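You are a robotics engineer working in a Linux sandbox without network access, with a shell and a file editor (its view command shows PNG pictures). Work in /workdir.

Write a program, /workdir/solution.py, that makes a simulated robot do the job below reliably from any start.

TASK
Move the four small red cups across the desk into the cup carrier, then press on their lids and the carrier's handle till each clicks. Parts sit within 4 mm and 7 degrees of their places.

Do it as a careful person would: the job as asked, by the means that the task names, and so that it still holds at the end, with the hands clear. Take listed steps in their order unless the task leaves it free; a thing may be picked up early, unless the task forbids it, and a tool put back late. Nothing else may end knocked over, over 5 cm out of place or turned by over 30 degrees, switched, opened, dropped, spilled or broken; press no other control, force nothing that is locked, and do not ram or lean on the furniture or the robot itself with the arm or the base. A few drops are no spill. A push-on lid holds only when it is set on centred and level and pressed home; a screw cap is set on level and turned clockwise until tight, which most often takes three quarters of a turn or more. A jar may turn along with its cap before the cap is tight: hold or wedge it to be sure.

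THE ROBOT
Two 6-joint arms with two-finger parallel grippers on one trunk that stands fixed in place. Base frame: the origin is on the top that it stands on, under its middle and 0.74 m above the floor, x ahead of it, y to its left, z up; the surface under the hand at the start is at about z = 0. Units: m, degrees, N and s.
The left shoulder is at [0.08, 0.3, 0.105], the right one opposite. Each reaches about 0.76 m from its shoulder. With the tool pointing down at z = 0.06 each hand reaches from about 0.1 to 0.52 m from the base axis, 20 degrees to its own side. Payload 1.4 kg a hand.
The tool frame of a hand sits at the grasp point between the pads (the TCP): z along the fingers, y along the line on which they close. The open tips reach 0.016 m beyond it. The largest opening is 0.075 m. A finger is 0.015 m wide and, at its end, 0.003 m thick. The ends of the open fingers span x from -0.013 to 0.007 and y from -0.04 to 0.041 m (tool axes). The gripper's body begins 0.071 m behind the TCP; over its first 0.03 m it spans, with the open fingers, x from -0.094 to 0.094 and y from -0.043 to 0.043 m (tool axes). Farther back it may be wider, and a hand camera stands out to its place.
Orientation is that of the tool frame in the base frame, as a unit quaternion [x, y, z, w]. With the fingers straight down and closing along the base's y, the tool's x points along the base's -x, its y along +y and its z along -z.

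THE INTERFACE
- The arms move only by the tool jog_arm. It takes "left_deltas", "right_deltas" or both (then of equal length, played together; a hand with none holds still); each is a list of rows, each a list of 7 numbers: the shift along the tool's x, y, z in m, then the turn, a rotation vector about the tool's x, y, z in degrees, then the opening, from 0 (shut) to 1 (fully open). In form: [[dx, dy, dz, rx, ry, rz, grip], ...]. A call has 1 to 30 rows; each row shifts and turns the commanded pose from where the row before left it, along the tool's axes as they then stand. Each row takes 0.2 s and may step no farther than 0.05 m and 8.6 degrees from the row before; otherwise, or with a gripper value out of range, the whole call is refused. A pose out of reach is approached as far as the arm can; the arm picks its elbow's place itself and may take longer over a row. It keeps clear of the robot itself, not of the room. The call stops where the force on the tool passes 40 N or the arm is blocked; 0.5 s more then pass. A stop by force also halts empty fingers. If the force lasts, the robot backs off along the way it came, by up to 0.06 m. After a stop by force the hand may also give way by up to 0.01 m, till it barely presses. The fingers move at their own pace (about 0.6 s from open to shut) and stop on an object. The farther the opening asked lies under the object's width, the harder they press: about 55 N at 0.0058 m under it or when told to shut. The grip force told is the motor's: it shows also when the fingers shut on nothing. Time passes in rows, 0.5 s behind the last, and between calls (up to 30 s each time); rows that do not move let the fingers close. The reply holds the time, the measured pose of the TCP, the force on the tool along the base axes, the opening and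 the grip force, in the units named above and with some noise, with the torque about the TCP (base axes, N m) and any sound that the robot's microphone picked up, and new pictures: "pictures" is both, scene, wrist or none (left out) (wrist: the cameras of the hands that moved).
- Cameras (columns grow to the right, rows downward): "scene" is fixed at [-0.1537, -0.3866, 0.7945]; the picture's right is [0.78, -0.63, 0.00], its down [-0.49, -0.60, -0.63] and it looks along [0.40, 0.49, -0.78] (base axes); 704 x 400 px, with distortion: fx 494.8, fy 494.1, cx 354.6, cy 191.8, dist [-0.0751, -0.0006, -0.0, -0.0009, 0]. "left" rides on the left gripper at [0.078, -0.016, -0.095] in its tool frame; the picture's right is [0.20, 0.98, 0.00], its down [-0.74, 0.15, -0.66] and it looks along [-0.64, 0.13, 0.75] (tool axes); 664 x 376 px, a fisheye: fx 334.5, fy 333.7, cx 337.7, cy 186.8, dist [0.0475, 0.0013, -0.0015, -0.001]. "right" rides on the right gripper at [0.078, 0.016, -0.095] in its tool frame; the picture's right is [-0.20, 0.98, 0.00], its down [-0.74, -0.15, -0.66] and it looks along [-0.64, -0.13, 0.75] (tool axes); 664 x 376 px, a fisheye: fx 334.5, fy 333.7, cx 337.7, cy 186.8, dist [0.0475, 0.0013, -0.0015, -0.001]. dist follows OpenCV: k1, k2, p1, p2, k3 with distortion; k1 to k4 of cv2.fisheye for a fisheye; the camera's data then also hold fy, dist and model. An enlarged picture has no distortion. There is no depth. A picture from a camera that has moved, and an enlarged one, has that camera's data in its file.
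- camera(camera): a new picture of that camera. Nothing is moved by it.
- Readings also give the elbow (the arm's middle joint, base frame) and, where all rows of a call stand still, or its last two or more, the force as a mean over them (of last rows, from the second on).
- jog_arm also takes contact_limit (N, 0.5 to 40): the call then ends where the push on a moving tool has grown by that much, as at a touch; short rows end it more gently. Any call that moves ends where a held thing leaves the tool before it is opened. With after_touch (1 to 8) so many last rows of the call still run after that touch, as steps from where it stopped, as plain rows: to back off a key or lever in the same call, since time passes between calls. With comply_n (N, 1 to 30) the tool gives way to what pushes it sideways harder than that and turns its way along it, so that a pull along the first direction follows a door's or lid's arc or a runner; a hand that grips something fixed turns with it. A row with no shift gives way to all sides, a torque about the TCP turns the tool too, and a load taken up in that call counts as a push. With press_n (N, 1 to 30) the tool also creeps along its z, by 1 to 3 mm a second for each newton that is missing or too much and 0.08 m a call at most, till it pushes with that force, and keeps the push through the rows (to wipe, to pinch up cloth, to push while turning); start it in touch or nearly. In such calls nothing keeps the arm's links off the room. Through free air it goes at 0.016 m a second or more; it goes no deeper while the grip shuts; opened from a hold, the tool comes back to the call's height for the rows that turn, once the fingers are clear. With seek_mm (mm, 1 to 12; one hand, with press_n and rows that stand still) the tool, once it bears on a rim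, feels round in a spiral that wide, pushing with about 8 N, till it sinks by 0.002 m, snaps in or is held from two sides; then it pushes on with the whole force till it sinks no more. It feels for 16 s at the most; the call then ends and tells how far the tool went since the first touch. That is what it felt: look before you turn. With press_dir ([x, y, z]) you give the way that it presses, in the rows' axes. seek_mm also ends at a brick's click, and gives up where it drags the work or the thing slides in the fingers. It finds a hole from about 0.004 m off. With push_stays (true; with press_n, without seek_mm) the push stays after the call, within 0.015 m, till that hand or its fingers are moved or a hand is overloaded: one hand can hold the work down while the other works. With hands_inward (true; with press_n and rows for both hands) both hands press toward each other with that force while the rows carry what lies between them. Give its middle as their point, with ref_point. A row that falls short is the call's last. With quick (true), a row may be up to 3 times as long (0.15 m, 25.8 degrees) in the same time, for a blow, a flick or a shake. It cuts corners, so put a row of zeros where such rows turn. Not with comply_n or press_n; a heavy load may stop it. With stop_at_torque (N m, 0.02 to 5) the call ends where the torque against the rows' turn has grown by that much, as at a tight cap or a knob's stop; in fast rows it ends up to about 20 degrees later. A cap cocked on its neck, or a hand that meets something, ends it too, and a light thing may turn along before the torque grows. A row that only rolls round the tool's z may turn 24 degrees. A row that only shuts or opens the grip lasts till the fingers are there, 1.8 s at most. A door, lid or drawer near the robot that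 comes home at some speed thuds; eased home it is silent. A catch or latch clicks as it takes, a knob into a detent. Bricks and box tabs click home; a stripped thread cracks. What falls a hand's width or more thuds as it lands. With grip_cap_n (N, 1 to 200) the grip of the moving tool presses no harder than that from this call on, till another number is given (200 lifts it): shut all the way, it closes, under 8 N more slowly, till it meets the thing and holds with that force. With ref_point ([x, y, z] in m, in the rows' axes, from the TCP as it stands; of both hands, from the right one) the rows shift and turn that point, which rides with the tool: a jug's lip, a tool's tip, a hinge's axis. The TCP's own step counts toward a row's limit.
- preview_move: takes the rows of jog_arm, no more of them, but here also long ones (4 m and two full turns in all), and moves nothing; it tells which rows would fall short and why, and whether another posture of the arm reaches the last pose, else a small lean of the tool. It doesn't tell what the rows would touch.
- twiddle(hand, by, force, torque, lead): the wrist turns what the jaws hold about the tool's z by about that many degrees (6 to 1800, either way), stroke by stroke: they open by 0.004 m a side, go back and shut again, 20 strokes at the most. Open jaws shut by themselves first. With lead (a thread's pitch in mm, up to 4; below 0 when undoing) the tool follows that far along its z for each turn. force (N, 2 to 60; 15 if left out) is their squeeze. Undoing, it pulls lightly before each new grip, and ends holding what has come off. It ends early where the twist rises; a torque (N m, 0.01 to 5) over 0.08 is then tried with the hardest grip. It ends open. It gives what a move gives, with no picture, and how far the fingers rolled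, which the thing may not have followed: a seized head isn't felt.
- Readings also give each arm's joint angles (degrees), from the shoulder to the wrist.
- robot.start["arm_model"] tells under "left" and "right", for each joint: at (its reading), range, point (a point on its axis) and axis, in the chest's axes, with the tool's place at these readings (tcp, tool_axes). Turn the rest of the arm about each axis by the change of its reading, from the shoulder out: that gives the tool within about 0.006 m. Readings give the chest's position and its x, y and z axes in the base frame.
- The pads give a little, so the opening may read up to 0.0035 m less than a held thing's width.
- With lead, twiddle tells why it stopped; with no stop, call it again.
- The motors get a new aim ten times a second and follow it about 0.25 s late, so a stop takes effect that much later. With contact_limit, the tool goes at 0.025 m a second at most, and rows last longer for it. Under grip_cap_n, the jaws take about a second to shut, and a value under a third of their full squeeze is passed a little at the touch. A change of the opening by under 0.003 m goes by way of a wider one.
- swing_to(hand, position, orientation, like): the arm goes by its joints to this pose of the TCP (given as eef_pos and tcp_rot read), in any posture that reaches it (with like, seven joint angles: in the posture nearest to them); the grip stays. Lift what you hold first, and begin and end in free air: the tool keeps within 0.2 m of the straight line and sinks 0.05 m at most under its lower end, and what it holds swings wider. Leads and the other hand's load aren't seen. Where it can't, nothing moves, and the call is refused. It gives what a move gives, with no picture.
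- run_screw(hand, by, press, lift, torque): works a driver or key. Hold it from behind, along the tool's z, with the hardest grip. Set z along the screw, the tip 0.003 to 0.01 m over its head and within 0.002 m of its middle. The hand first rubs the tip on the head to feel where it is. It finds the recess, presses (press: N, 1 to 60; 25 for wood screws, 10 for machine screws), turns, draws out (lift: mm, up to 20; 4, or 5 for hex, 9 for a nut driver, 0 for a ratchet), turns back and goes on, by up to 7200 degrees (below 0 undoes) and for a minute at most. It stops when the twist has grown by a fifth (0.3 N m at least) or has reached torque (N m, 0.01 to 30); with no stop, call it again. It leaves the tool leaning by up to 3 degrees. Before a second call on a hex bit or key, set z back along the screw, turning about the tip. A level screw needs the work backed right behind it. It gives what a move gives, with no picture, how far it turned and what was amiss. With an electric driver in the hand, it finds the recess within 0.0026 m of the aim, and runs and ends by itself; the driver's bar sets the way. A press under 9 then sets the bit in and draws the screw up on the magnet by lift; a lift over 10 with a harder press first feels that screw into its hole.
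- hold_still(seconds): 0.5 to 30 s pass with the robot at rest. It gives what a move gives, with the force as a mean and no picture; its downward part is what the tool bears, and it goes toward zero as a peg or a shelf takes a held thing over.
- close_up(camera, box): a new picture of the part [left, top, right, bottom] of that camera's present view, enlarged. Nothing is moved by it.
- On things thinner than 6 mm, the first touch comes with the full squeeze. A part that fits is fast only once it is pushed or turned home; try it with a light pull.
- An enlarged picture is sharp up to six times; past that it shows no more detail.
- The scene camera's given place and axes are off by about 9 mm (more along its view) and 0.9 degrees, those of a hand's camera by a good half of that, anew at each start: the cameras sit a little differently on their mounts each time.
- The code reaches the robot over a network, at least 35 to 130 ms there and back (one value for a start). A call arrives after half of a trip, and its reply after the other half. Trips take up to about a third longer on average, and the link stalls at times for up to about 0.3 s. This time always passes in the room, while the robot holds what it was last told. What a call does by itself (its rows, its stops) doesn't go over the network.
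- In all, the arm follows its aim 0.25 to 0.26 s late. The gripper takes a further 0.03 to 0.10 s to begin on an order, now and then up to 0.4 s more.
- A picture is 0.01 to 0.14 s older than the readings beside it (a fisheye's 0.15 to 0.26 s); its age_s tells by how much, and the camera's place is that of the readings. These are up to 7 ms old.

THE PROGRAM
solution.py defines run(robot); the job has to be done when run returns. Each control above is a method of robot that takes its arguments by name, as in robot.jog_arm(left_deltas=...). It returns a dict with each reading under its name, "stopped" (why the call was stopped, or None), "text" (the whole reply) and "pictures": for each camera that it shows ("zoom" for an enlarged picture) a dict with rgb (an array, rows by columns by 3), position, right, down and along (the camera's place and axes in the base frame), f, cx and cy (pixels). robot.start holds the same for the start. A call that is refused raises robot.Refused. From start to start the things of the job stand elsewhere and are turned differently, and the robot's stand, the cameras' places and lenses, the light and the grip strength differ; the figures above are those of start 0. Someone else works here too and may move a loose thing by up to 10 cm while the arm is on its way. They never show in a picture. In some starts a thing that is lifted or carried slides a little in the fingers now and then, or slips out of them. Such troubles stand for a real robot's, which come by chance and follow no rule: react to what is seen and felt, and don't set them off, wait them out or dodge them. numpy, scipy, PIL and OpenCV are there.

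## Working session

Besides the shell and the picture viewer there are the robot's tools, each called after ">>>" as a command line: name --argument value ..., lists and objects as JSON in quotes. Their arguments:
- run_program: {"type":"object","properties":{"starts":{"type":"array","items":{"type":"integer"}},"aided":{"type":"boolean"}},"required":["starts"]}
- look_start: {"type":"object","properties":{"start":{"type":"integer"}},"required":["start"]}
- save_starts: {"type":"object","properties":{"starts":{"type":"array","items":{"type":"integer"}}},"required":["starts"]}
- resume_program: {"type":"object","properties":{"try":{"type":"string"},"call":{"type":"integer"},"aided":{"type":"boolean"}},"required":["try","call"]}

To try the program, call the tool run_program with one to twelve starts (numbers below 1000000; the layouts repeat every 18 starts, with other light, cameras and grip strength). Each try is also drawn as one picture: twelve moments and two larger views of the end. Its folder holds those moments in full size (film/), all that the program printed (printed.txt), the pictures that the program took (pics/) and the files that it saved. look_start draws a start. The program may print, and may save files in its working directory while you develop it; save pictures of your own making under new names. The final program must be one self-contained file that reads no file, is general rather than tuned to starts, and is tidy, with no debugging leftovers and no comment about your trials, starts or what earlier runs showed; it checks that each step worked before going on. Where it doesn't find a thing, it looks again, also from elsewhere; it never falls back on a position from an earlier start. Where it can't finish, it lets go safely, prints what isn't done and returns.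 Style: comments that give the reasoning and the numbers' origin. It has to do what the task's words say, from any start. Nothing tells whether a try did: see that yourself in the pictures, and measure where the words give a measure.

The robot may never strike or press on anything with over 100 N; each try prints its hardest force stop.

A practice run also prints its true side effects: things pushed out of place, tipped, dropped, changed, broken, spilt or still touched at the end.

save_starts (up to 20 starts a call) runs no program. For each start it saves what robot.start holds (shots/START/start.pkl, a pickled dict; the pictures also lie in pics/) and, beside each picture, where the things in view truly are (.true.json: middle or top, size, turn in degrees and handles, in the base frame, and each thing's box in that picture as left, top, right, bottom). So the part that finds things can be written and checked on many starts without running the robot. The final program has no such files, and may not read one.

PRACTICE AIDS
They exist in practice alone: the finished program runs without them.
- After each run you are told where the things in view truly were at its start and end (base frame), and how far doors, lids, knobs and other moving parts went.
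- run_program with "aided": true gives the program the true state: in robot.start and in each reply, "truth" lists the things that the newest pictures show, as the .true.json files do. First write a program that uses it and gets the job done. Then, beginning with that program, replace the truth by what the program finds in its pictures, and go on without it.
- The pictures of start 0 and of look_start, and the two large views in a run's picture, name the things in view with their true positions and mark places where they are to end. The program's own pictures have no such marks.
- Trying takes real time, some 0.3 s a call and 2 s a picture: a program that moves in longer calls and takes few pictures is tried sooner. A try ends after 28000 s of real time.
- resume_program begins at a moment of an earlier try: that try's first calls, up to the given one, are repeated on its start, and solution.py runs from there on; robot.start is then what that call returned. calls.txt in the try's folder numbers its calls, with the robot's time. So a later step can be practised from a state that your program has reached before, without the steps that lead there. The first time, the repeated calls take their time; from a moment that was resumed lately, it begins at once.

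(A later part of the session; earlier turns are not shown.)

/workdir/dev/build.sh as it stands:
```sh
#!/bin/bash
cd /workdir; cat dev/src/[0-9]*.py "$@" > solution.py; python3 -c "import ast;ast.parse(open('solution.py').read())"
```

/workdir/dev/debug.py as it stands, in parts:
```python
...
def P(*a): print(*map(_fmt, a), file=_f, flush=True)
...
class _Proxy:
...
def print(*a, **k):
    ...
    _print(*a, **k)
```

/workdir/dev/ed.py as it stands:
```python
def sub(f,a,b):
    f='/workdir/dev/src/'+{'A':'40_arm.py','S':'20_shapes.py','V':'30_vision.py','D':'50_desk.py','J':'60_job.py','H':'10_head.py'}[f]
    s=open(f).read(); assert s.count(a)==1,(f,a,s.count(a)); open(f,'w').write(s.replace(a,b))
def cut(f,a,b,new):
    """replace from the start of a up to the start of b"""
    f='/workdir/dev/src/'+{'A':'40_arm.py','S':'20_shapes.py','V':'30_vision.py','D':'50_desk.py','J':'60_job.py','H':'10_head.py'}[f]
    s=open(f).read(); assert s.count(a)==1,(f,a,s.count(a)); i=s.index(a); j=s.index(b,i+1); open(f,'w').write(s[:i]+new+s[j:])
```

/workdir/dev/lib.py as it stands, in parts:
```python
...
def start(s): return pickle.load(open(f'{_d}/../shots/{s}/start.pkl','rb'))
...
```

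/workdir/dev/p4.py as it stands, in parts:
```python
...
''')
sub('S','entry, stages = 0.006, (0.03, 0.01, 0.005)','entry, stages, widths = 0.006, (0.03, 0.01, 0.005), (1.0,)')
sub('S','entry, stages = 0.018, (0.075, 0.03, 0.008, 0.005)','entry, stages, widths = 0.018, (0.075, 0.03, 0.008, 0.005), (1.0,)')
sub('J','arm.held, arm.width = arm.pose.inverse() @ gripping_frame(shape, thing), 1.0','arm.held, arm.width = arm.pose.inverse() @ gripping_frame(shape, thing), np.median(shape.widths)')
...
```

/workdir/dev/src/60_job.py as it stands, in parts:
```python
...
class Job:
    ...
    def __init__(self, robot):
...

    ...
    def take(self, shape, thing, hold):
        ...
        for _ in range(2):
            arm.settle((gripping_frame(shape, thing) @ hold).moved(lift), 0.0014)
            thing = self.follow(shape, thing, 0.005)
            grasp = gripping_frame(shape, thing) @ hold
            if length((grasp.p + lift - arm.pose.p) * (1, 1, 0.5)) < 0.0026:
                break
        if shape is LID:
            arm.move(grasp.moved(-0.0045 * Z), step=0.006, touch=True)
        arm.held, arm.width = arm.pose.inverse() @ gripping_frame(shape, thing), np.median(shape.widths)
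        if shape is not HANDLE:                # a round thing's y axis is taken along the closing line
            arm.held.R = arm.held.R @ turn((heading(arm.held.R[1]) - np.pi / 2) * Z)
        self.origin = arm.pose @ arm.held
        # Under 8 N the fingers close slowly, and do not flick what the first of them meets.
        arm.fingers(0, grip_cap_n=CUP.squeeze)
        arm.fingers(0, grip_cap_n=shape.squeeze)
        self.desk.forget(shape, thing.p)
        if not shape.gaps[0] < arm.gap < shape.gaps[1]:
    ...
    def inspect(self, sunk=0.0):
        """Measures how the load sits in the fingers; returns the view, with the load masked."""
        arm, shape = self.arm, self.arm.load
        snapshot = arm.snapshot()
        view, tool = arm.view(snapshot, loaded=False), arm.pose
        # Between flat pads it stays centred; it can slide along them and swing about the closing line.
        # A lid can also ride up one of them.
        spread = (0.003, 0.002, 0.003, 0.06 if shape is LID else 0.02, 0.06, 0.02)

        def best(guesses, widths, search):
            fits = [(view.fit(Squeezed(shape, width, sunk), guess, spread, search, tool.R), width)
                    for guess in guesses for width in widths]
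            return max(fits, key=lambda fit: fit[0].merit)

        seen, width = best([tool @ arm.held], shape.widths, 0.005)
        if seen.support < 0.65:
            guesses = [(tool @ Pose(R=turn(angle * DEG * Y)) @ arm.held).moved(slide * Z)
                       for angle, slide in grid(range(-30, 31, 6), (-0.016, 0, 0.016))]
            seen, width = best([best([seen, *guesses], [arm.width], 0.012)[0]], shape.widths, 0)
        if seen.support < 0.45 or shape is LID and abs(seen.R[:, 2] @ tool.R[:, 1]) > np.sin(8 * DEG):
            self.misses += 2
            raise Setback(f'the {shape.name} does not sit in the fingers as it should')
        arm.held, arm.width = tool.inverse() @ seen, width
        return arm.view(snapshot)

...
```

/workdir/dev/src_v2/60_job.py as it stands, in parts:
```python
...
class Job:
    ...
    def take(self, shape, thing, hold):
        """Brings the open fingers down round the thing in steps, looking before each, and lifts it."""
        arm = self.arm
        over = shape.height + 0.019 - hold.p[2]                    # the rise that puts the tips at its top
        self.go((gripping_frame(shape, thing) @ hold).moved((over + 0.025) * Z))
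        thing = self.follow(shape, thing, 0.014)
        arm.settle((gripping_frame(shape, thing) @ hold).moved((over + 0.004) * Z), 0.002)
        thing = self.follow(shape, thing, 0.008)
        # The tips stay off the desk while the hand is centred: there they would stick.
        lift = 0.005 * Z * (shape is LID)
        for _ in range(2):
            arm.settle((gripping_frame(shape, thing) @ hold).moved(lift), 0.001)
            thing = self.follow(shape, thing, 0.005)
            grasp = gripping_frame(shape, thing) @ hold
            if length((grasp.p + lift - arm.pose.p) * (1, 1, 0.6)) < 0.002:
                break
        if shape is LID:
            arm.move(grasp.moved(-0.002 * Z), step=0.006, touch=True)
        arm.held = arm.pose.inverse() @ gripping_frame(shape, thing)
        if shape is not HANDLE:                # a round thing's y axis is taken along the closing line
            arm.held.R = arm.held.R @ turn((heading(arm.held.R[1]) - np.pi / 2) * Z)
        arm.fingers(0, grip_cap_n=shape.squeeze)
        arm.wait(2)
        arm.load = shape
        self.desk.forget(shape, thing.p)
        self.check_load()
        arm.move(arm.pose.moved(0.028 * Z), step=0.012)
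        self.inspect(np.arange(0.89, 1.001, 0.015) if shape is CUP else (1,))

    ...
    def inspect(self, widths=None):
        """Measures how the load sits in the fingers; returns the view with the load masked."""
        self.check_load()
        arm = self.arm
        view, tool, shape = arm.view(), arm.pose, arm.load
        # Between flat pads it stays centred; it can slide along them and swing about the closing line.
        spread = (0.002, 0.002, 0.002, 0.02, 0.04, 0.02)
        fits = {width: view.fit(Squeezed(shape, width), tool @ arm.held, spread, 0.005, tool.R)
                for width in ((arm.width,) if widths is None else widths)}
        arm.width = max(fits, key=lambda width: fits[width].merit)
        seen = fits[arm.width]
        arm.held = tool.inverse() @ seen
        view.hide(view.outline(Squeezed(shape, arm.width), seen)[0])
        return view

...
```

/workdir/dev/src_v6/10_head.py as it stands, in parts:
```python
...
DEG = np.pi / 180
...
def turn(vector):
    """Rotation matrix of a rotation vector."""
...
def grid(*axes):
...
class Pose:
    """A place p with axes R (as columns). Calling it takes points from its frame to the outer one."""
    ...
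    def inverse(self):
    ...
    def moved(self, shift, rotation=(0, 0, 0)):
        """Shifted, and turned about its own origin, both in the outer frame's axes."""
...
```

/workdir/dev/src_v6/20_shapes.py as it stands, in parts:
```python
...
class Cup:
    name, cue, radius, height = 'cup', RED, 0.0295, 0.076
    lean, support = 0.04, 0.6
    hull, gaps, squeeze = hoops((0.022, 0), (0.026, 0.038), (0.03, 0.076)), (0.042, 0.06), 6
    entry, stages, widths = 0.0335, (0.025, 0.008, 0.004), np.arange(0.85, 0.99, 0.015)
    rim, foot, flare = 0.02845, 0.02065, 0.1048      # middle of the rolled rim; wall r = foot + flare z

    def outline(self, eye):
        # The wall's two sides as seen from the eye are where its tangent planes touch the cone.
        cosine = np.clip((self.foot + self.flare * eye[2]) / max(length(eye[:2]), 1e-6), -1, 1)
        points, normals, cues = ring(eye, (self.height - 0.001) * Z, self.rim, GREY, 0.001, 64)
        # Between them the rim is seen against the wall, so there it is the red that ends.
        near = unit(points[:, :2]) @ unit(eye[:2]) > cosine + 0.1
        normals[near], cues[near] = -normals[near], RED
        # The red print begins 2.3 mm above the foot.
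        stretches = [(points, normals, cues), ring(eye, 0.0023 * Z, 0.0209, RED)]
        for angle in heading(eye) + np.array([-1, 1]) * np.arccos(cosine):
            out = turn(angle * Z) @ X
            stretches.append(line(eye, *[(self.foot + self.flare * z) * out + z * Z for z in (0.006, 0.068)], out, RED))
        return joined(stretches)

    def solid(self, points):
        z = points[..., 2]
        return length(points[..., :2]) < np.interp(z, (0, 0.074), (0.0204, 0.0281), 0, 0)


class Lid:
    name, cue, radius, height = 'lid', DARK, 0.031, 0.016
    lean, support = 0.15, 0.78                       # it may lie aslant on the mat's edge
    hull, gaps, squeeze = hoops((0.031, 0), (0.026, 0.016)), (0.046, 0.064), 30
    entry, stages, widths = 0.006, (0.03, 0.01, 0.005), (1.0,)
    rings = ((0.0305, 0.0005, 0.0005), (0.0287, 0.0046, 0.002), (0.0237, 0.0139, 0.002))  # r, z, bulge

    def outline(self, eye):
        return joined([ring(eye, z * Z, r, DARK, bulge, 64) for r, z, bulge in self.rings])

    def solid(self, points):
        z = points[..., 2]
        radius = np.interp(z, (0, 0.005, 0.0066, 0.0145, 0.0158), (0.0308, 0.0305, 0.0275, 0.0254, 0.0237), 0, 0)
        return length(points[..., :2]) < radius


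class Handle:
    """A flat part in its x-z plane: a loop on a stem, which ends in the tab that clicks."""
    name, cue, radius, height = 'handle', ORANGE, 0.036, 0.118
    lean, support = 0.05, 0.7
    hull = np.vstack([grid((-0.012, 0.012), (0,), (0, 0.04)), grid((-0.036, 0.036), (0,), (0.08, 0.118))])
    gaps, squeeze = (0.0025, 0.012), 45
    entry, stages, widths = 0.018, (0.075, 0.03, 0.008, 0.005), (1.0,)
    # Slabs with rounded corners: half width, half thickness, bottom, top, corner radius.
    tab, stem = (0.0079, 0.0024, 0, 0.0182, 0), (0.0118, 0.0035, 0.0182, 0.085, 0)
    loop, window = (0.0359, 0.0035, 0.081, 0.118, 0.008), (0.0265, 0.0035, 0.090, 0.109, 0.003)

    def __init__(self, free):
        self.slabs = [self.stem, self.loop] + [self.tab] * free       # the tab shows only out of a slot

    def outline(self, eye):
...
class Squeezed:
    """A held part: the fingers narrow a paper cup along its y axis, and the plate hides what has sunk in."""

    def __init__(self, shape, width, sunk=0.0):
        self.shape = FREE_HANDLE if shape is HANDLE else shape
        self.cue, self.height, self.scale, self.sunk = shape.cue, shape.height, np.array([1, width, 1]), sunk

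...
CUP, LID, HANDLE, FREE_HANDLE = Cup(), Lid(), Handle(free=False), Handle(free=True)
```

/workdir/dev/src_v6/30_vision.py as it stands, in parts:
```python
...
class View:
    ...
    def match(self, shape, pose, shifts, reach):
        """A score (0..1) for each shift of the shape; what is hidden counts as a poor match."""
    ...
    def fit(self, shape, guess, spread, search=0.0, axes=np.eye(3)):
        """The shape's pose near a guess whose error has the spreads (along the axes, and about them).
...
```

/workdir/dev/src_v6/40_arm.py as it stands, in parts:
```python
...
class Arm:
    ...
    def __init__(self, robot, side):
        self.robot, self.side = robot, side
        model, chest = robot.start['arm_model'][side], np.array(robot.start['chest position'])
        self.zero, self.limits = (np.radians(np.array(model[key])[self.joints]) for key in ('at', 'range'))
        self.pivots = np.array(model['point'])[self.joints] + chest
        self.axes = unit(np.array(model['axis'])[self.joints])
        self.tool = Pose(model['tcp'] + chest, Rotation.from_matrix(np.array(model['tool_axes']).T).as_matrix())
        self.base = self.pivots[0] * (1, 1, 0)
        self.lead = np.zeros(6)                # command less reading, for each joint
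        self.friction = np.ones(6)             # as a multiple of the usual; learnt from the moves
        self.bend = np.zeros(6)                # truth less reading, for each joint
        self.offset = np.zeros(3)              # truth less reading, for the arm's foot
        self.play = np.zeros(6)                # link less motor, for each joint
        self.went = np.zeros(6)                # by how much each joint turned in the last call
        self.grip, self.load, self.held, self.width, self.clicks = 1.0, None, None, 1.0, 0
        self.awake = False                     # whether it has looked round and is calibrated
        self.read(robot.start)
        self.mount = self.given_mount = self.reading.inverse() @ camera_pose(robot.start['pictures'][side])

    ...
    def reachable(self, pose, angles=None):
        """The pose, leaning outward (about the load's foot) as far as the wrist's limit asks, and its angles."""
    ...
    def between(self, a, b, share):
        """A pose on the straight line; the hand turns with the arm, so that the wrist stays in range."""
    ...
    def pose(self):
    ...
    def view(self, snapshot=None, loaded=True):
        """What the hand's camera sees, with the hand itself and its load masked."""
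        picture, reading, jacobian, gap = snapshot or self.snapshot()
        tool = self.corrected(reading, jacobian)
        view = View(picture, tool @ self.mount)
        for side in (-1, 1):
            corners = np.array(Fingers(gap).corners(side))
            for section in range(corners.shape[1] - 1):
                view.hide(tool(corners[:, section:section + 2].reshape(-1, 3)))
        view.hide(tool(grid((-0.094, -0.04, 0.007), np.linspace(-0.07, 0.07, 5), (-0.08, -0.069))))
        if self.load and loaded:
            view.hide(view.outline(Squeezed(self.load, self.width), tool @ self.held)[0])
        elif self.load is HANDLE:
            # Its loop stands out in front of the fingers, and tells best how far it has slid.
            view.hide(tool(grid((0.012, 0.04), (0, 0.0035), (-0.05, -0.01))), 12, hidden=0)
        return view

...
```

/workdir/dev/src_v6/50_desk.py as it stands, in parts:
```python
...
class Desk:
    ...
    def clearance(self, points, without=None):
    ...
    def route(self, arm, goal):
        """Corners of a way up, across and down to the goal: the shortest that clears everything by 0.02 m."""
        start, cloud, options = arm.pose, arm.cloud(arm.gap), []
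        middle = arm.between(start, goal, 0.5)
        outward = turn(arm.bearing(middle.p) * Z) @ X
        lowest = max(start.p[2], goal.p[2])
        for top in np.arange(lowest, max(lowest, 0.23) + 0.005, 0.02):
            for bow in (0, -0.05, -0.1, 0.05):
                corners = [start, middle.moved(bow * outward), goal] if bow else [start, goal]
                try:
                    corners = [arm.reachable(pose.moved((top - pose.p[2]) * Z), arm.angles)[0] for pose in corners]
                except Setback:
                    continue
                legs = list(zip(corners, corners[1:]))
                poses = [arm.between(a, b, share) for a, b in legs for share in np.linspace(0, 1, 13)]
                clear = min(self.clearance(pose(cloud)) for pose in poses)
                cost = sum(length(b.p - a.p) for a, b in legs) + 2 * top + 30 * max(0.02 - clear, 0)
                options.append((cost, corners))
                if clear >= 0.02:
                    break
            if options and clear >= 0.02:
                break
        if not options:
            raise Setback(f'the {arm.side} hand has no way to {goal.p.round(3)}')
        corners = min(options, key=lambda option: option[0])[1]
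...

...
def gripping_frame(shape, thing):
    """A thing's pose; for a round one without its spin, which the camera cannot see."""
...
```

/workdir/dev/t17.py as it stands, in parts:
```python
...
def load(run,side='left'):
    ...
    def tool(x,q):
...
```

```bash
cd /workdir/dev; python3 - <<'E'
from ed import *
sub('S',"entry, stages, widths = 0.0335, (0.025, 0.008, 0.004), np.arange(0.85, 0.99, 0.015)","entry, stages = 0.0335, (0.025, 0.008, 0.004)")
sub('S',"entry, stages, widths = 0.006, (0.03, 0.01, 0.005), (1.0,)","entry, stages = 0.006, (0.03, 0.01, 0.005)")
sub('S',"entry, stages, widths = 0.018, (0.075, 0.03, 0.008, 0.005), (1.0,)","entry, stages = 0.018, (0.075, 0.03, 0.008, 0.005)")
sub('S','''    def __init__(self, shape, width, sunk=0.0):
        self.shape = FREE_HANDLE if shape is HANDLE else shape
''','''    def __init__(self, shape, gap, sunk=0.0):
        self.shape = FREE_HANDLE if shape is HANDLE else shape
        # A cup's rim measures 0.90 of its own width at a gap of 49 mm, and 0.94 at 52 mm.
        width = 0.28 + 12.7 * gap if shape is CUP else 1
''')
sub('A',"self.grip, self.load, self.held, self.width, self.clicks = 1.0, None, None, 1.0, 0","self.grip, self.load, self.held, self.clicks = 1.0, None, None, 0")
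sub('A',"Squeezed(self.load, self.width)","Squeezed(self.load, gap)")
sub('J',"arm.held, arm.width = arm.pose.inverse() @ gripping_frame(shape, thing), np.median(shape.widths)","arm.held = arm.pose.inverse() @ gripping_frame(shape, thing)")
cut('J','''
        def best(guesses, widths, search):''','''        if seen.support < 0.45 or shape is LID''','''        model = Squeezed(shape, arm.gap, sunk)
        seen = view.fit(model, tool @ arm.held, spread, 0.005, tool.R)
        if seen.support < 0.65:
            guesses = [(tool @ Pose(R=turn(angle * DEG * Y)) @ arm.held).moved(slide * Z)
                       for angle, slide in grid(range(-30, 31, 6), (-0.016, 0, 0.016))]
            fits = [view.fit(model, guess, spread, 0.012, tool.R) for guess in (seen, *guesses)]
            seen = view.fit(model, max(fits, key=lambda fit: fit.merit), spread, 0, tool.R)
''')
sub('J',"arm.held, arm.width = tool.inverse() @ seen, width","arm.held = tool.inverse() @ seen")
E
grep -n width src/*.py | grep -v 30_vision; cd ..; grep -l "slipped" runs/*/printed.txt; grep -h "Trying again\|While" runs/02[1-6]*/printed.txt | sed 's/\[.*\]//' | sort | uniq -c | sort -rn; grep -l "slid in\|does not sit\|slipped" runs/0[12]*/printed.txt
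```

```text
src/20_shapes.py:98:    # Slabs with rounded corners: half width, half thickness, bottom, top, corner radius.
src/20_shapes.py:108:            (width, half, low, top, corner), sign = slab, -1 if slab is self.window else 1
src/20_shapes.py:109:            middle, inner = (low + top) / 2 * Z, np.array([width - corner, 0, (top - low) / 2 - corner])
src/20_shapes.py:125:        def within(width, half, low, top, corner):
src/20_shapes.py:126:            x = np.maximum(np.abs(points[..., 0]) - width + corner, 0)
src/20_shapes.py:186:        # A cup's rim measures 0.90 of its own width at a gap of 49 mm, and 0.94 at 52 mm.
src/20_shapes.py:187:        width = 0.28 + 12.7 * gap if shape is CUP else 1
src/20_shapes.py:188:        self.cue, self.height, self.scale, self.sunk = shape.cue, shape.height, np.array([1, width, 1]), sunk
src/60_job.py:314:        # Should the pictures mislead, later tries feel round the seat by about the width of its chamfer.
runs/023_start43/printed.txt
     31 Trying again: a lid is not where it was.
     17 Trying again: the handle did not go home.
     14 Trying again: a cup is not where it was.
     13 Trying again: the cup did not go home.
     11 Trying again: the left hand did not get where it was sent.
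      4 Trying again: the cup does not sit in the fingers as it should.
      2 Trying again: the right hand cannot reach .
      2 Trying again: the left hand cannot reach .
      1 While withdrawing: the left hand did not get where it was sent.
      1 Trying again: the right hand did not get where it was sent.
      1 Trying again: the left hand has no way to .
      1 Trying again: the cup slipped out of the fingers.
      1 Trying again: the carrier is not where it was.
      1 Trying again: a handle is not where it was.
runs/019_start8/printed.txt
runs/020_start0/printed.txt
runs/020_start15/printed.txt
runs/021_start19/printed.txt
runs/021_start20/printed.txt
runs/023_start43/printed.txt
```

```bash
cd /workdir/dev; grep -n -B14 -A6 '!! the cup slipped' ../runs/023_start43/log.txt | grep -v 'held0' | cut -c1-220; cat > t27.py <<'E'
import glob,re,numpy as np,collections
for d in sorted(glob.glob('../runs/02[3-9]_start*')):
    views=collections.OrderedDict(); gap=0
    for l in open(d+'/log.txt'):
        m=re.search(r'gap (\S+) (\d+)N',l)
        if m: gap=float(m.group(1))
        m=re.match(r'   v(\d+) (inspect<\w+) held(\S+) \S+ d (\S+) tilt (\S+) .* sup (\S+)/(\S+)',l)
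        if m: views.setdefault((int(m.group(1)),m.group(2),gap),[]).append((float(m.group(7)),np.array(eval(m.group(4))),m.group(5),m.group(3),m.group(6)))
    for k,v in views.items():
        if k[1]=='inspect<align':
            b=max(v[:10],key=lambda x:x[0])
            if np.linalg.norm(b[1])>5 or len(v)>10: print(d[-11:],k,b,len(v))
E
python3 t27.py
```

```text
186-#60 116.6 l move<go n14 [367.8,164.9,135.0] F [6.4,-1.6,2.1] gap 33.8 0N stopped in row 13 (left hand): the held thing left the tool; the commanded pose is now the measured one stopped in row 13 (left hand): the held
187-!! the left hand did not get where it was sent move<go
188-#61 118.0 l recover<persist n4 [367.5,166.1,135.5] F [5.1,-2.1,1.8] gap 15.5 0N 
189-#62 119.4 l move<recover n4 [364.8,167.1,152.6] F [-4.9,1.3,-4.8] gap 0.0 39N 
190:!! the cup slipped out of the fingers move<recover
191-#63 120.7 l recover<persist n4 [364.6,167.1,152.7] F [-3.3,2.1,-3.9] gap 0.0 38N 
192-#64 122.5 l fingers<let_go n3 [364.5,166.9,152.6] F [0.5,-0.4,0.3] gap 13.0 0N 
193-#65 123.9 l move<let_go n4 [362.5,168.7,198.2] F [-7.2,2.2,-6.2] gap 13.0 0N  err [-2.5,1.2,20.0] rot [0.0,-0.0,-0.0]
194-#66 125.9 l fingers<let_go n3 [362.2,168.4,198.1] F [-0.9,0.4,-0.6] gap 74.7 0N 
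195-   v67 find<note cup [474.6,298.7,10.2] d [2.6,-1.3,0.2] tilt [-0.2,-0.4] yaw 0.0 sup 0.90/0.72 seen 1.00 sd [0.7,0.4,0.7]
196-   v67 find<note cup [490.0,198.0,9.8] d [2.0,-2.0,-0.2] tilt [-0.2,-0.4] yaw 0.0 sup 0.94/0.67 seen 0.94 sd [0.9,0.3,1.0]
023_start49 (94, 'inspect<align', 50.8) (0.52, array([-3.8,  2.2,  4. ]), '[-0.2,-0.1]', '0.895', '0.80') 10
024_start56 (124, 'inspect<align', 50.1) (0.71, array([-5.2,  2.1,  1.8]), '[1.3,4.1]', '0.910', '0.99') 10
024_start59 (121, 'inspect<align', 48.2) (0.67, array([-1.8,  1.3,  5.3]), '[-0.7,0.3]', '0.895', '0.91') 10
025_start66 (266, 'inspect<align', 6.2) (0.51, array([ 0.2, -2.9, -4.1]), '[2.0,1.5]', '1.000', '0.78') 1
025_start69 (133, 'inspect<align', 52.1) (0.51, array([-0. ,  0. ,  0.1]), '[-0.4,0.3]', '0.925', '0.65') 54
025_start69 (155, 'inspect<align', 52.1) (0.45, array([-0.7,  0.3, -0.1]), '[0.4,1.3]', '0.925', '0.62') 54
025_start69 (157, 'inspect<align', 52.1) (0.52, array([ 0.9, -0.3, -1.1]), '[-0.3,1.3]', '0.940', '0.63') 54
025_start69 (160, 'inspect<align', 52.1) (0.52, array([ 0.2, -0.1, -0.4]), '[-0.4,1.5]', '0.940', '0.64') 54
025_start72 (33, 'inspect<align', 50.2) (0.61, array([-0.9,  1.7,  4.9]), '[0.9,-0.6]', '0.895', '0.88') 10
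026_start82 (61, 'inspect<align', 49.0) (0.61, array([-2.5,  3.1,  3.9]), '[-0.2,-0.1]', '0.880', '0.85') 10
```

```bash
cd /workdir/dev; python3 - <<'E'
from ed import *
cut('D','''            for bow in (0, -0.05, -0.1, 0.05):''','''                clear = min(self.clearance(pose(cloud)) for pose in poses)''','''            for bow in (0, -0.05, -0.1, 0.05, 0.1):
                corners = [start, middle.moved(bow * outward), goal] if bow else [start, goal]
                try:
                    corners = [arm.reachable(pose.moved((top - pose.p[2]) * Z), arm.angles)[0] for pose in corners]
                    legs = list(zip(corners, corners[1:]))
                    poses = [arm.reachable(arm.between(a, b, share), arm.angles)[0]
                             for a, b in legs for share in np.linspace(0, 1, 13)]
                except Setback:
                    continue
''')
E
cat > drop.py <<'E'


# ---- practice only: let a carried part fall, to see how the recovery copes ----
_rng = np.random.default_rng(0); _PLAN = {}; _COUNT = {}
_getattr = _Proxy.__getattr__
def _ga(s, name):
    f = _getattr(s, name)
    if name != 'jog_arm': return f
    def _call(**k):
        if not _PLAN:
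            g = np.random.default_rng(int(abs(s.start['left_eef_pos'][1] * 1e4) + abs(s.start['right_eef_pos'][2] * 1e7)))
            _PLAN.update({kind: (int(g.integers(4)) if kind != 'handle' else 0, g.uniform(0.1, 0.95)) for kind in KINDS}); P('PLAN', _PLAN)
        a = _JOB[0].arm; key = a.side + '_deltas'; fr = _sys._getframe(1); names = []
        while fr: names.append(fr.f_code.co_name); fr = fr.f_back
        if a.load and 'align' in names and 'go' in names and key in k and len(k[key]) > 8 and a.load.name in _PLAN:
            c = _COUNT[a.load.name] = _COUNT.get(a.load.name, -1) + 1
            if c == _PLAN[a.load.name][0]:
                rows = k[key]; i = max(1, int(len(rows) * _PLAN[a.load.name][1])); g = min(1.0, (a.gap + 0.012) / 0.075)
                rows = rows[:i] + [r[:6] + [g] for r in rows[i:i + 2]] + [[0.0] * 6 + [g]] * 2
                r = f(**{key: rows[:30]}); P('DROP', a.load.name, np.array(r[a.side + '_eef_pos']) * 1e3)
                r = dict(r, stopped='the held thing left the tool')
                t = s._r.camera(camera='scene'); P('TRUTH', [x for x in t.get('truth', []) if a.load.name in x['name'] and 'board' not in x['name'] and 'leaflet' not in x['name']])
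                return r
        return f(**k)
    return _call
_Proxy.__getattr__ = _ga
E
(cat debug.py; echo "KINDS = ('cup', 'lid')"; cat drop.py) > /tmp/dd.py; ./build.sh /tmp/dd.py; python3 -c "
import sys; sys.path.insert(0,'/workdir'); import os; os.chdir('/tmp'); import solution"
```

```text
(no output)
```

>>> run_program --starts '[0,1,2,3,4,5,6,7]' --aided true

```text
start 0: the program ran to its end; ended at 1258 s after 522 calls; force stops 0; side effects: none; picture: runs/027_start0/film.png
truly, at the start (base frame, m): small red cup middle [0.364, 0.329, 0.048], turned -179.0 degrees; small red cup middle [0.433, 0.228, 0.048], turned -141.0 degrees; small red cup middle [0.24, 0.342, 0.048], turned 104.0 degrees; small red cup middle [0.184, 0.234, 0.048], turned -112.0 degrees; small black lid middle [0.421, -0.169, 0.018], turned -93.0 degrees; small black lid middle [0.342, -0.135, 0.018], turned -178.0 degrees; small black lid middle [0.225, -0.103, 0.018], turned -90.0 degrees; small black lid middle [0.14, -0.166, 0.014], turned -106.0 degrees; carrier handle middle [0.415, 0.045, 0.071], turned -90.0 degrees; display module middle [0.38, -0.305, 0.022], turned -90.0 degrees; encoder knob middle [0.38, -0.38, 0.028], turned -90.0 degrees; driver module middle [0.31, -0.281, 0.024], turned -90.0 degrees; driver module middle [0.31, -0.334, 0.024], turned -90.0 degrees; driver module middle [0.31, -0.387, 0.024], turned -90.0 degrees; plug-in relay middle [0.24, -0.3, 0.033], turned -90.0 degrees; plug-in relay middle [0.24, -0.375, 0.033], turned -90.0 degrees
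truly, at the end (base frame, m): small red cup middle [0.319, 0.088, 0.051], turned 138.0 degrees; small red cup middle [0.232, 0.088, 0.051], turned -177.0 degrees; small red cup middle [0.319, 0.002, 0.051], turned 42.0 degrees; small red cup middle [0.232, 0.002, 0.051], turned -175.0 degrees; small black lid middle [0.232, 0.002, 0.092], turned -111.0 degrees; small black lid middle [0.319, 0.002, 0.092], turned -158.0 degrees; small black lid middle [0.319, 0.088, 0.092], turned -64.0 degrees; small black lid middle [0.232, 0.088, 0.092], turned -64.0 degrees; carrier handle middle [0.275, 0.045, 0.088], turned -90.0 degrees; plug-in relay middle [0.24, -0.375, 0.033], turned -90.0 degrees; driver module middle [0.31, -0.387, 0.024], turned -90.0 degrees; plug-in relay middle [0.24, -0.3, 0.033], turned -90.0 degrees; driver module middle [0.31, -0.334, 0.024], turned -90.0 degrees; encoder knob middle [0.38, -0.38, 0.028], turned -90.0 degrees; driver module middle [0.31, -0.281, 0.024], turned -90.0 degrees; display module middle [0.38, -0.305, 0.022], turned -90.0 degrees
Trying again: the left hand did not get where it was sent.
Trying again: the cup slipped out of the fingers.
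Trying again: the right hand did not get where it was sent.
Trying again: the lid slipped out of the fingers.
Trying again: the right hand did not get where it was sent.
Trying again: the right hand cannot reach [ 0.138 -0.165  0.02 ].
Trying again: a lid is not where it was.
Trying again: the right hand cannot reach [ 0.138 -0.164  0.02 ].
Trying again: a lid is not where it was.
Trying again: the left hand did not get where it was sent.
Done: the four cups are in the carrier, and their lids and the handle have clicked home.

start 1: the program ran to its end; ended at 574 s after 334 calls; force stops 0; side effects: none; picture: runs/027_start1/film.png
truly, at the start (base frame, m): small red cup middle [0.483, 0.39, 0.048], turned 53.0 degrees; small red cup middle [0.314, 0.326, 0.048], turned -1.0 degrees; small red cup middle [0.235, 0.315, 0.048], turned -154.0 degrees; small red cup middle [0.315, 0.256, 0.048], turned 180.0 degrees; small black lid middle [0.39, -0.05, 0.018], turned -90.0 degrees; small black lid middle [0.437, -0.14, 0.018], turned -132.0 degrees; small black lid middle [0.275, -0.053, 0.018], turned -90.0 degrees; small black lid middle [0.268, -0.146, 0.018], turned -90.0 degrees; carrier handle middle [0.465, 0.095, 0.071], turned -90.0 degrees; driver module middle [0.36, -0.284, 0.024], turned -90.0 degrees; encoder knob middle [0.43, -0.33, 0.028], turned -90.0 degrees; display module middle [0.43, -0.255, 0.022], turned -90.0 degrees; driver module middle [0.36, -0.337, 0.024], turned -90.0 degrees; driver module middle [0.36, -0.231, 0.024], turned -90.0 degrees; plug-in relay middle [0.29, -0.325, 0.033], turned -90.0 degrees; plug-in relay middle [0.29, -0.25, 0.033], turned -90.0 degrees
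truly, at the end (base frame, m): small red cup middle [0.283, 0.138, 0.051], turned 7.0 degrees; small red cup middle [0.282, 0.052, 0.051], turned -55.0 degrees; small red cup middle [0.369, 0.052, 0.051], turned 135.0 degrees; small red cup middle [0.368, 0.138, 0.051], turned -154.0 degrees; small black lid middle [0.369, 0.052, 0.092], turned -127.0 degrees; small black lid middle [0.282, 0.052, 0.092], turned -128.0 degrees; small black lid middle [0.368, 0.138, 0.092], turned -57.0 degrees; small black lid middle [0.283, 0.138, 0.092], turned -63.0 degrees; carrier handle middle [0.325, 0.095, 0.088], turned -89.0 degrees; plug-in relay middle [0.29, -0.325, 0.033], turned -90.0 degrees; driver module middle [0.36, -0.337, 0.024], turned -90.0 degrees; plug-in relay middle [0.29, -0.25, 0.033], turned -90.0 degrees; driver module middle [0.36, -0.284, 0.024], turned -90.0 degrees; controller main board middle [0.35, -0.505, 0.027], turned -90.0 degrees; controller kit board middle [0.36, -0.505, 0.01], turned -90.0 degrees; encoder knob middle [0.43, -0.33, 0.028], turned -90.0 degrees
Trying again: the left hand did not get where it was sent.
Trying again: the cup slipped out of the fingers.
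Trying again: the left hand did not get where it was sent.
Trying again: the lid slipped out of the fingers.
Done: the four cups are in the carrier, and their lids and the handle have clicked home.

start 2: the program ran to its end; ended at 496 s after 202 calls; force stops 0; side effects: none; picture: runs/027_start2/film.png
truly, at the start (base frame, m): small red cup middle [0.23, 0.302, 0.048], turned 142.0 degrees; small red cup middle [0.438, 0.242, 0.048], turned -120.0 degrees; small red cup middle [0.498, 0.38, 0.048], turned 60.0 degrees; small red cup middle [0.334, 0.246, 0.048], turned -95.0 degrees; small black lid middle [0.445, -0.131, 0.018], turned -56.0 degrees; small black lid middle [0.123, 0.027, 0.008], turned -56.0 degrees; small black lid middle [0.275, -0.053, 0.018], turned -90.0 degrees; small black lid middle [0.268, -0.146, 0.018], turned -90.0 degrees; carrier handle middle [0.465, 0.095, 0.071], turned -90.0 degrees; driver module middle [0.36, -0.284, 0.024], turned -90.0 degrees; encoder knob middle [0.43, -0.33, 0.028], turned -90.0 degrees; display module middle [0.43, -0.255, 0.022], turned -90.0 degrees; driver module middle [0.36, -0.337, 0.024], turned -90.0 degrees; driver module middle [0.36, -0.231, 0.024], turned -90.0 degrees; plug-in relay middle [0.29, -0.325, 0.033], turned -90.0 degrees; plug-in relay middle [0.29, -0.25, 0.033], turned -90.0 degrees
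truly, at the end (base frame, m): small red cup middle [0.276, 0.23, 0.034], turned 157.0 degrees; small red cup middle [0.368, 0.138, 0.051], turned -141.0 degrees; small red cup middle [0.282, 0.052, 0.051], turned 2.0 degrees; small red cup middle [0.368, 0.052, 0.051], turned -123.0 degrees; small black lid middle [0.445, -0.131, 0.018], turned -56.0 degrees; small black lid middle [0.123, 0.027, 0.008], turned -56.0 degrees; small black lid middle [0.275, -0.053, 0.018], turned -90.0 degrees; small black lid middle [0.268, -0.146, 0.018], turned -90.0 degrees; carrier handle middle [0.465, 0.095, 0.071], turned -90.0 degrees; plug-in relay middle [0.29, -0.325, 0.033], turned -90.0 degrees; driver module middle [0.36, -0.337, 0.024], turned -90.0 degrees; plug-in relay middle [0.29, -0.25, 0.033], turned -90.0 degrees; driver module middle [0.36, -0.284, 0.024], turned -90.0 degrees; controller main board middle [0.35, -0.505, 0.027], turned -90.0 degrees; controller kit board middle [0.36, -0.505, 0.01], turned -90.0 degrees; encoder knob middle [0.43, -0.33, 0.028], turned -90.0 degrees
Trying again: the left hand did not get where it was sent.
Trying again: the cup slipped out of the fingers.
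Not done, since no loose cup was found. Not in place: cup, lid, lid, lid, lid, handle.

start 3: the program ran to its end; ended at 552 s after 322 calls; force stops 0; side effects: none; picture: runs/027_start3/film.png
truly, at the start (base frame, m): small red cup middle [0.381, 0.361, 0.048], turned -9.0 degrees; small red cup middle [0.438, 0.242, 0.048], turned -120.0 degrees; small red cup middle [0.251, 0.321, 0.048], turned 137.0 degrees; small red cup middle [0.334, 0.246, 0.048], turned -95.0 degrees; small black lid middle [0.39, -0.05, 0.018], turned -90.0 degrees; small black lid middle [0.385, -0.144, 0.018], turned -90.0 degrees; small black lid middle [0.273, -0.136, 0.018], turned 68.0 degrees; small black lid middle [0.128, -0.031, 0.008], turned 87.0 degrees; carrier handle middle [0.465, 0.095, 0.071], turned -90.0 degrees; driver module middle [0.36, -0.284, 0.024], turned -90.0 degrees; encoder knob middle [0.43, -0.33, 0.028], turned -90.0 degrees; display module middle [0.43, -0.255, 0.022], turned -90.0 degrees; driver module middle [0.36, -0.337, 0.024], turned -90.0 degrees; driver module middle [0.36, -0.231, 0.024], turned -90.0 degrees; plug-in relay middle [0.29, -0.325, 0.033], turned -90.0 degrees; plug-in relay middle [0.29, -0.25, 0.033], turned -90.0 degrees
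truly, at the end (base frame, m): small red cup middle [0.283, 0.052, 0.051], turned -67.0 degrees; small red cup middle [0.283, 0.137, 0.051], turned -146.0 degrees; small red cup middle [0.369, 0.052, 0.051], turned 92.0 degrees; small red cup middle [0.369, 0.138, 0.051], turned -110.0 degrees; small black lid middle [0.283, 0.052, 0.092], turned -96.0 degrees; small black lid middle [0.369, 0.052, 0.092], turned -74.0 degrees; small black lid middle [0.283, 0.137, 0.092], turned 96.0 degrees; small black lid middle [0.369, 0.138, 0.092], turned 138.0 degrees; carrier handle middle [0.325, 0.095, 0.088], turned -91.0 degrees; plug-in relay middle [0.29, -0.325, 0.033], turned -90.0 degrees; driver module middle [0.36, -0.337, 0.024], turned -90.0 degrees; plug-in relay middle [0.29, -0.25, 0.033], turned -90.0 degrees; driver module middle [0.36, -0.284, 0.024], turned -90.0 degrees; controller main board middle [0.35, -0.505, 0.027], turned -90.0 degrees; controller kit board middle [0.36, -0.505, 0.01], turned -90.0 degrees; encoder knob middle [0.43, -0.33, 0.028], turned -90.0 degrees
Trying again: the left hand did not get where it was sent.
Trying again: the cup slipped out of the fingers.
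Trying again: the left hand did not get where it was sent.
Trying again: the lid slipped out of the fingers.
Done: the four cups are in the carrier, and their lids and the handle have clicked home.

start 4: the program ran to its end; ended at 755 s after 341 calls; force stops 0; side effects: none; picture: runs/027_start4/film.png
truly, at the start (base frame, m): small red cup middle [0.455, 0.33, 0.048], turned -90.0 degrees; small red cup middle [0.438, 0.242, 0.048], turned -120.0 degrees; small red cup middle [0.241, 0.306, 0.048], turned 25.0 degrees; small red cup middle [0.336, 0.366, 0.048], turned -33.0 degrees; small black lid middle [0.39, -0.05, 0.018], turned -90.0 degrees; small black lid middle [0.439, -0.145, 0.018], turned 43.0 degrees; small black lid middle [0.275, -0.053, 0.018], turned -90.0 degrees; small black lid middle [0.296, -0.143, 0.018], turned 88.0 degrees; carrier handle middle [0.465, 0.095, 0.071], turned -90.0 degrees; driver module middle [0.36, -0.284, 0.024], turned -90.0 degrees; encoder knob middle [0.43, -0.33, 0.028], turned -90.0 degrees; display module middle [0.43, -0.255, 0.022], turned -90.0 degrees; driver module middle [0.36, -0.337, 0.024], turned -90.0 degrees; driver module middle [0.36, -0.231, 0.024], turned -90.0 degrees; plug-in relay middle [0.29, -0.325, 0.033], turned -90.0 degrees; plug-in relay middle [0.29, -0.25, 0.033], turned -90.0 degrees
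truly, at the end (base frame, m): small red cup middle [0.282, 0.138, 0.051], turned -130.0 degrees; small red cup middle [0.282, 0.052, 0.051], turned -158.0 degrees; small red cup middle [0.369, 0.052, 0.051], turned -16.0 degrees; small red cup middle [0.368, 0.138, 0.051], turned -72.0 degrees; small black lid middle [0.282, 0.138, 0.092], turned -93.0 degrees; small black lid middle [0.282, 0.052, 0.092], turned 33.0 degrees; small black lid middle [0.368, 0.138, 0.092], turned -60.0 degrees; small black lid middle [0.343, 0.001, 0.038], turned 63.0 degrees; carrier handle middle [0.465, 0.095, 0.071], turned -90.0 degrees; plug-in relay middle [0.29, -0.325, 0.033], turned -90.0 degrees; driver module middle [0.36, -0.337, 0.024], turned -90.0 degrees; plug-in relay middle [0.29, -0.25, 0.033], turned -90.0 degrees; driver module middle [0.36, -0.284, 0.024], turned -90.0 degrees; controller main board middle [0.35, -0.505, 0.027], turned -90.0 degrees; controller kit board middle [0.36, -0.505, 0.01], turned -90.0 degrees; encoder knob middle [0.43, -0.33, 0.028], turned -90.0 degrees
Trying again: the left hand did not get where it was sent.
Trying again: the cup slipped out of the fingers.
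Trying again: the left hand did not get where it was sent.
Trying again: the lid slipped out of the fingers.
Not done, since no loose lid was found. Not in place: lid, handle.

start 5: the program ran to its end; ended at 642 s after 346 calls; force stops 0; side effects: none; picture: runs/027_start5/film.png
truly, at the start (base frame, m): small red cup middle [0.363, 0.319, 0.048], turned -55.0 degrees; small red cup middle [0.388, 0.192, 0.048], turned -120.0 degrees; small red cup middle [0.172, 0.223, 0.048], turned -24.0 degrees; small red cup middle [0.267, 0.316, 0.048], turned 177.0 degrees; small black lid middle [0.321, -0.127, 0.018], turned -89.0 degrees; small black lid middle [0.422, -0.202, 0.018], turned -104.0 degrees; small black lid middle [0.225, -0.103, 0.018], turned -90.0 degrees; small black lid middle [0.197, -0.192, 0.018], turned -74.0 degrees; carrier handle middle [0.415, 0.045, 0.071], turned -90.0 degrees; display module middle [0.38, -0.305, 0.022], turned -90.0 degrees; encoder knob middle [0.38, -0.38, 0.028], turned -90.0 degrees; driver module middle [0.31, -0.281, 0.024], turned -90.0 degrees; driver module middle [0.31, -0.334, 0.024], turned -90.0 degrees; driver module middle [0.31, -0.387, 0.024], turned -90.0 degrees; plug-in relay middle [0.24, -0.3, 0.033], turned -90.0 degrees; plug-in relay middle [0.24, -0.375, 0.033], turned -90.0 degrees
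truly, at the end (base frame, m): small red cup middle [0.233, 0.002, 0.051], turned -119.0 degrees; small red cup middle [0.319, 0.088, 0.051], turned -140.0 degrees; small red cup middle [0.232, 0.087, 0.051], turned -49.0 degrees; small red cup middle [0.318, 0.001, 0.051], turned 129.0 degrees; small black lid middle [0.318, 0.001, 0.092], turned -109.0 degrees; small black lid middle [0.233, 0.002, 0.092], turned -119.0 degrees; small black lid middle [0.319, 0.088, 0.092], turned -62.0 degrees; small black lid middle [0.232, 0.087, 0.092], turned -50.0 degrees; carrier handle middle [0.275, 0.045, 0.088], turned -90.0 degrees; plug-in relay middle [0.24, -0.375, 0.033], turned -90.0 degrees; driver module middle [0.31, -0.387, 0.024], turned -90.0 degrees; plug-in relay middle [0.24, -0.3, 0.033], turned -90.0 degrees; driver module middle [0.31, -0.334, 0.024], turned -90.0 degrees; encoder knob middle [0.38, -0.38, 0.028], turned -90.0 degrees; driver module middle [0.31, -0.281, 0.024], turned -90.0 degrees; display module middle [0.38, -0.305, 0.022], turned -90.0 degrees
Trying again: the left hand did not get where it was sent.
Trying again: the cup slipped out of the fingers.
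Trying again: a cup is not where it was.
Trying again: the right hand did not get where it was sent.
Trying again: the lid slipped out of the fingers.
Done: the four cups are in the carrier, and their lids and the handle have clicked home.

start 6: the program ran to its end; ended at 549 s after 261 calls; force stops 0; side effects: none; picture: runs/027_start6/film.png
truly, at the start (base frame, m): small red cup middle [0.479, 0.36, 0.048], turned -72.0 degrees; small red cup middle [0.375, 0.362, 0.048], turned 180.0 degrees; small red cup middle [0.296, 0.391, 0.048], turned 23.0 degrees; small red cup middle [0.251, 0.299, 0.048], turned 49.0 degrees; small black lid middle [0.39, -0.05, 0.018], turned -90.0 degrees; small black lid middle [0.385, -0.144, 0.018], turned -90.0 degrees; small black lid middle [0.153, -0.138, 0.008], turned 106.0 degrees; small black lid middle [0.293, -0.152, 0.018], turned 85.0 degrees; carrier handle middle [0.465, 0.095, 0.071], turned -90.0 degrees; driver module middle [0.36, -0.284, 0.024], turned -90.0 degrees; encoder knob middle [0.43, -0.33, 0.028], turned -90.0 degrees; display module middle [0.43, -0.255, 0.022], turned -90.0 degrees; driver module middle [0.36, -0.337, 0.024], turned -90.0 degrees; driver module middle [0.36, -0.231, 0.024], turned -90.0 degrees; plug-in relay middle [0.29, -0.325, 0.033], turned -90.0 degrees; plug-in relay middle [0.29, -0.25, 0.033], turned -90.0 degrees
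truly, at the end (base frame, m): small red cup middle [0.282, 0.138, 0.051], turned -117.0 degrees; small red cup middle [0.282, 0.052, 0.051], turned 118.0 degrees; small red cup middle [0.368, 0.138, 0.051], turned -26.0 degrees; small red cup middle [0.368, 0.052, 0.051], turned 9.0 degrees; small black lid middle [0.368, 0.138, 0.092], turned -84.0 degrees; small black lid middle [0.385, -0.144, 0.018], turned -90.0 degrees; small black lid middle [0.312, 0.064, 0.097], turned 140.0 degrees; small black lid middle [0.293, -0.152, 0.018], turned 85.0 degrees; carrier handle middle [0.465, 0.095, 0.071], turned -90.0 degrees; plug-in relay middle [0.29, -0.325, 0.033], turned -90.0 degrees; driver module middle [0.36, -0.337, 0.024], turned -90.0 degrees; plug-in relay middle [0.29, -0.25, 0.033], turned -90.0 degrees; controller main board middle [0.35, -0.505, 0.027], turned -90.0 degrees; driver module middle [0.36, -0.284, 0.024], turned -90.0 degrees; controller kit board middle [0.36, -0.505, 0.01], turned -90.0 degrees; encoder knob middle [0.43, -0.33, 0.028], turned -90.0 degrees
Trying again: the left hand did not get where it was sent.
Trying again: the cup slipped out of the fingers.
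Trying again: the left hand did not get where it was sent.
Trying again: the lid slipped out of the fingers.
Trying again: a lid is not where it was.
Not done, since no loose cup was found. Not in place: cup, lid, lid, lid, handle.

start 7: the program ran to its end; ended at 596 s after 330 calls; force stops 0; side effects: none; picture: runs/027_start7/film.png
truly, at the start (base frame, m): small red cup middle [0.363, 0.336, 0.048], turned -158.0 degrees; small red cup middle [0.488, 0.198, 0.048], turned -92.0 degrees; small red cup middle [0.262, 0.333, 0.048], turned 15.0 degrees; small red cup middle [0.473, 0.299, 0.048], turned -71.0 degrees; small black lid middle [0.445, -0.149, 0.018], turned -121.0 degrees; small black lid middle [0.141, -0.085, 0.008], turned -72.0 degrees; small black lid middle [0.275, -0.053, 0.018], turned -90.0 degrees; small black lid middle [0.268, -0.146, 0.018], turned -90.0 degrees; carrier handle middle [0.465, 0.095, 0.071], turned -90.0 degrees; encoder knob middle [0.43, -0.33, 0.028], turned -90.0 degrees; driver module middle [0.36, -0.284, 0.024], turned -90.0 degrees; display module middle [0.43, -0.255, 0.022], turned -90.0 degrees; driver module middle [0.36, -0.337, 0.024], turned -90.0 degrees; driver module middle [0.36, -0.231, 0.024], turned -90.0 degrees; plug-in relay middle [0.29, -0.325, 0.033], turned -90.0 degrees; plug-in relay middle [0.29, -0.25, 0.033], turned -90.0 degrees
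truly, at the end (base frame, m): small red cup middle [0.283, 0.052, 0.051], turned 161.0 degrees; small red cup middle [0.283, 0.138, 0.051], turned -162.0 degrees; small red cup middle [0.369, 0.052, 0.051], turned -36.0 degrees; small red cup middle [0.369, 0.138, 0.051], turned -122.0 degrees; small black lid middle [0.283, 0.052, 0.092], turned -129.0 degrees; small black lid middle [0.369, 0.138, 0.092], turned -21.0 degrees; small black lid middle [0.369, 0.052, 0.092], turned -85.0 degrees; small black lid middle [0.283, 0.138, 0.092], turned -61.0 degrees; carrier handle middle [0.325, 0.095, 0.088], turned -90.0 degrees; plug-in relay middle [0.29, -0.325, 0.033], turned -90.0 degrees; driver module middle [0.36, -0.337, 0.024], turned -90.0 degrees; plug-in relay middle [0.29, -0.25, 0.033], turned -90.0 degrees; driver module middle [0.36, -0.284, 0.024], turned -90.0 degrees; controller main board middle [0.35, -0.505, 0.027], turned -90.0 degrees; controller kit board middle [0.36, -0.505, 0.01], turned -90.0 degrees; encoder knob middle [0.43, -0.33, 0.028], turned -90.0 degrees
Trying again: the left hand did not get where it was sent.
Trying again: the cup slipped out of the fingers.
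Trying again: a cup is not where it was.
Trying again: the left hand did not get where it was sent.
Trying again: the lid slipped out of the fingers.
Done: the four cups are in the carrier, and their lids and the handle have clicked home.
```

```bash
cd /workdir/dev; grep -h 'DROP\|TRUTH' ../runs/027_start*/log.txt | cut -c1-100 | grep DROP; grep -n '!!\|DROP' ../runs/027_start0/log.txt | cut -c1-200; grep -n 'stopped' ../runs/027_start0/log.txt | cut -c1-420
```

```text
DROP cup [358.5,195.7,145.6]
DROP lid [307.1,-65.3,138.3]
DROP cup [282.0,159.5,140.2]
DROP lid [382.4,-17.5,138.8]
DROP cup [316.5,103.6,159.2]
DROP cup [282.9,193.5,147.1]
DROP lid [388.0,-55.6,120.6]
DROP cup [268.8,191.0,141.5]
DROP lid [286.6,106.0,140.2]
DROP cup [188.3,178.4,136.8]
DROP lid [318.0,-106.4,137.5]
DROP cup [280.6,209.8,139.7]
DROP lid [346.6,101.2,143.2]
DROP cup [360.5,323.7,137.2]
DROP lid [277.4,-54.1,129.7]
168:DROP cup [358.5,195.7,145.6]
170:!! the left hand did not get where it was sent move<go
172:!! the cup slipped out of the fingers recover<persist
352:DROP lid [307.1,-65.3,138.3]
354:!! the right hand did not get where it was sent move<go
356:!! the lid slipped out of the fingers recover<persist
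440:!! the right hand did not get where it was sent move<take
525:!! the right hand cannot reach [ 0.138 -0.165  0.02 ] reachable<move
625:!! a lid is not where it was fetch<work
729:!! the right hand cannot reach [ 0.138 -0.164  0.02 ] reachable<move
748:!! a lid is not where it was fetch<work
800:!! the left hand did not get where it was sent move<go
```

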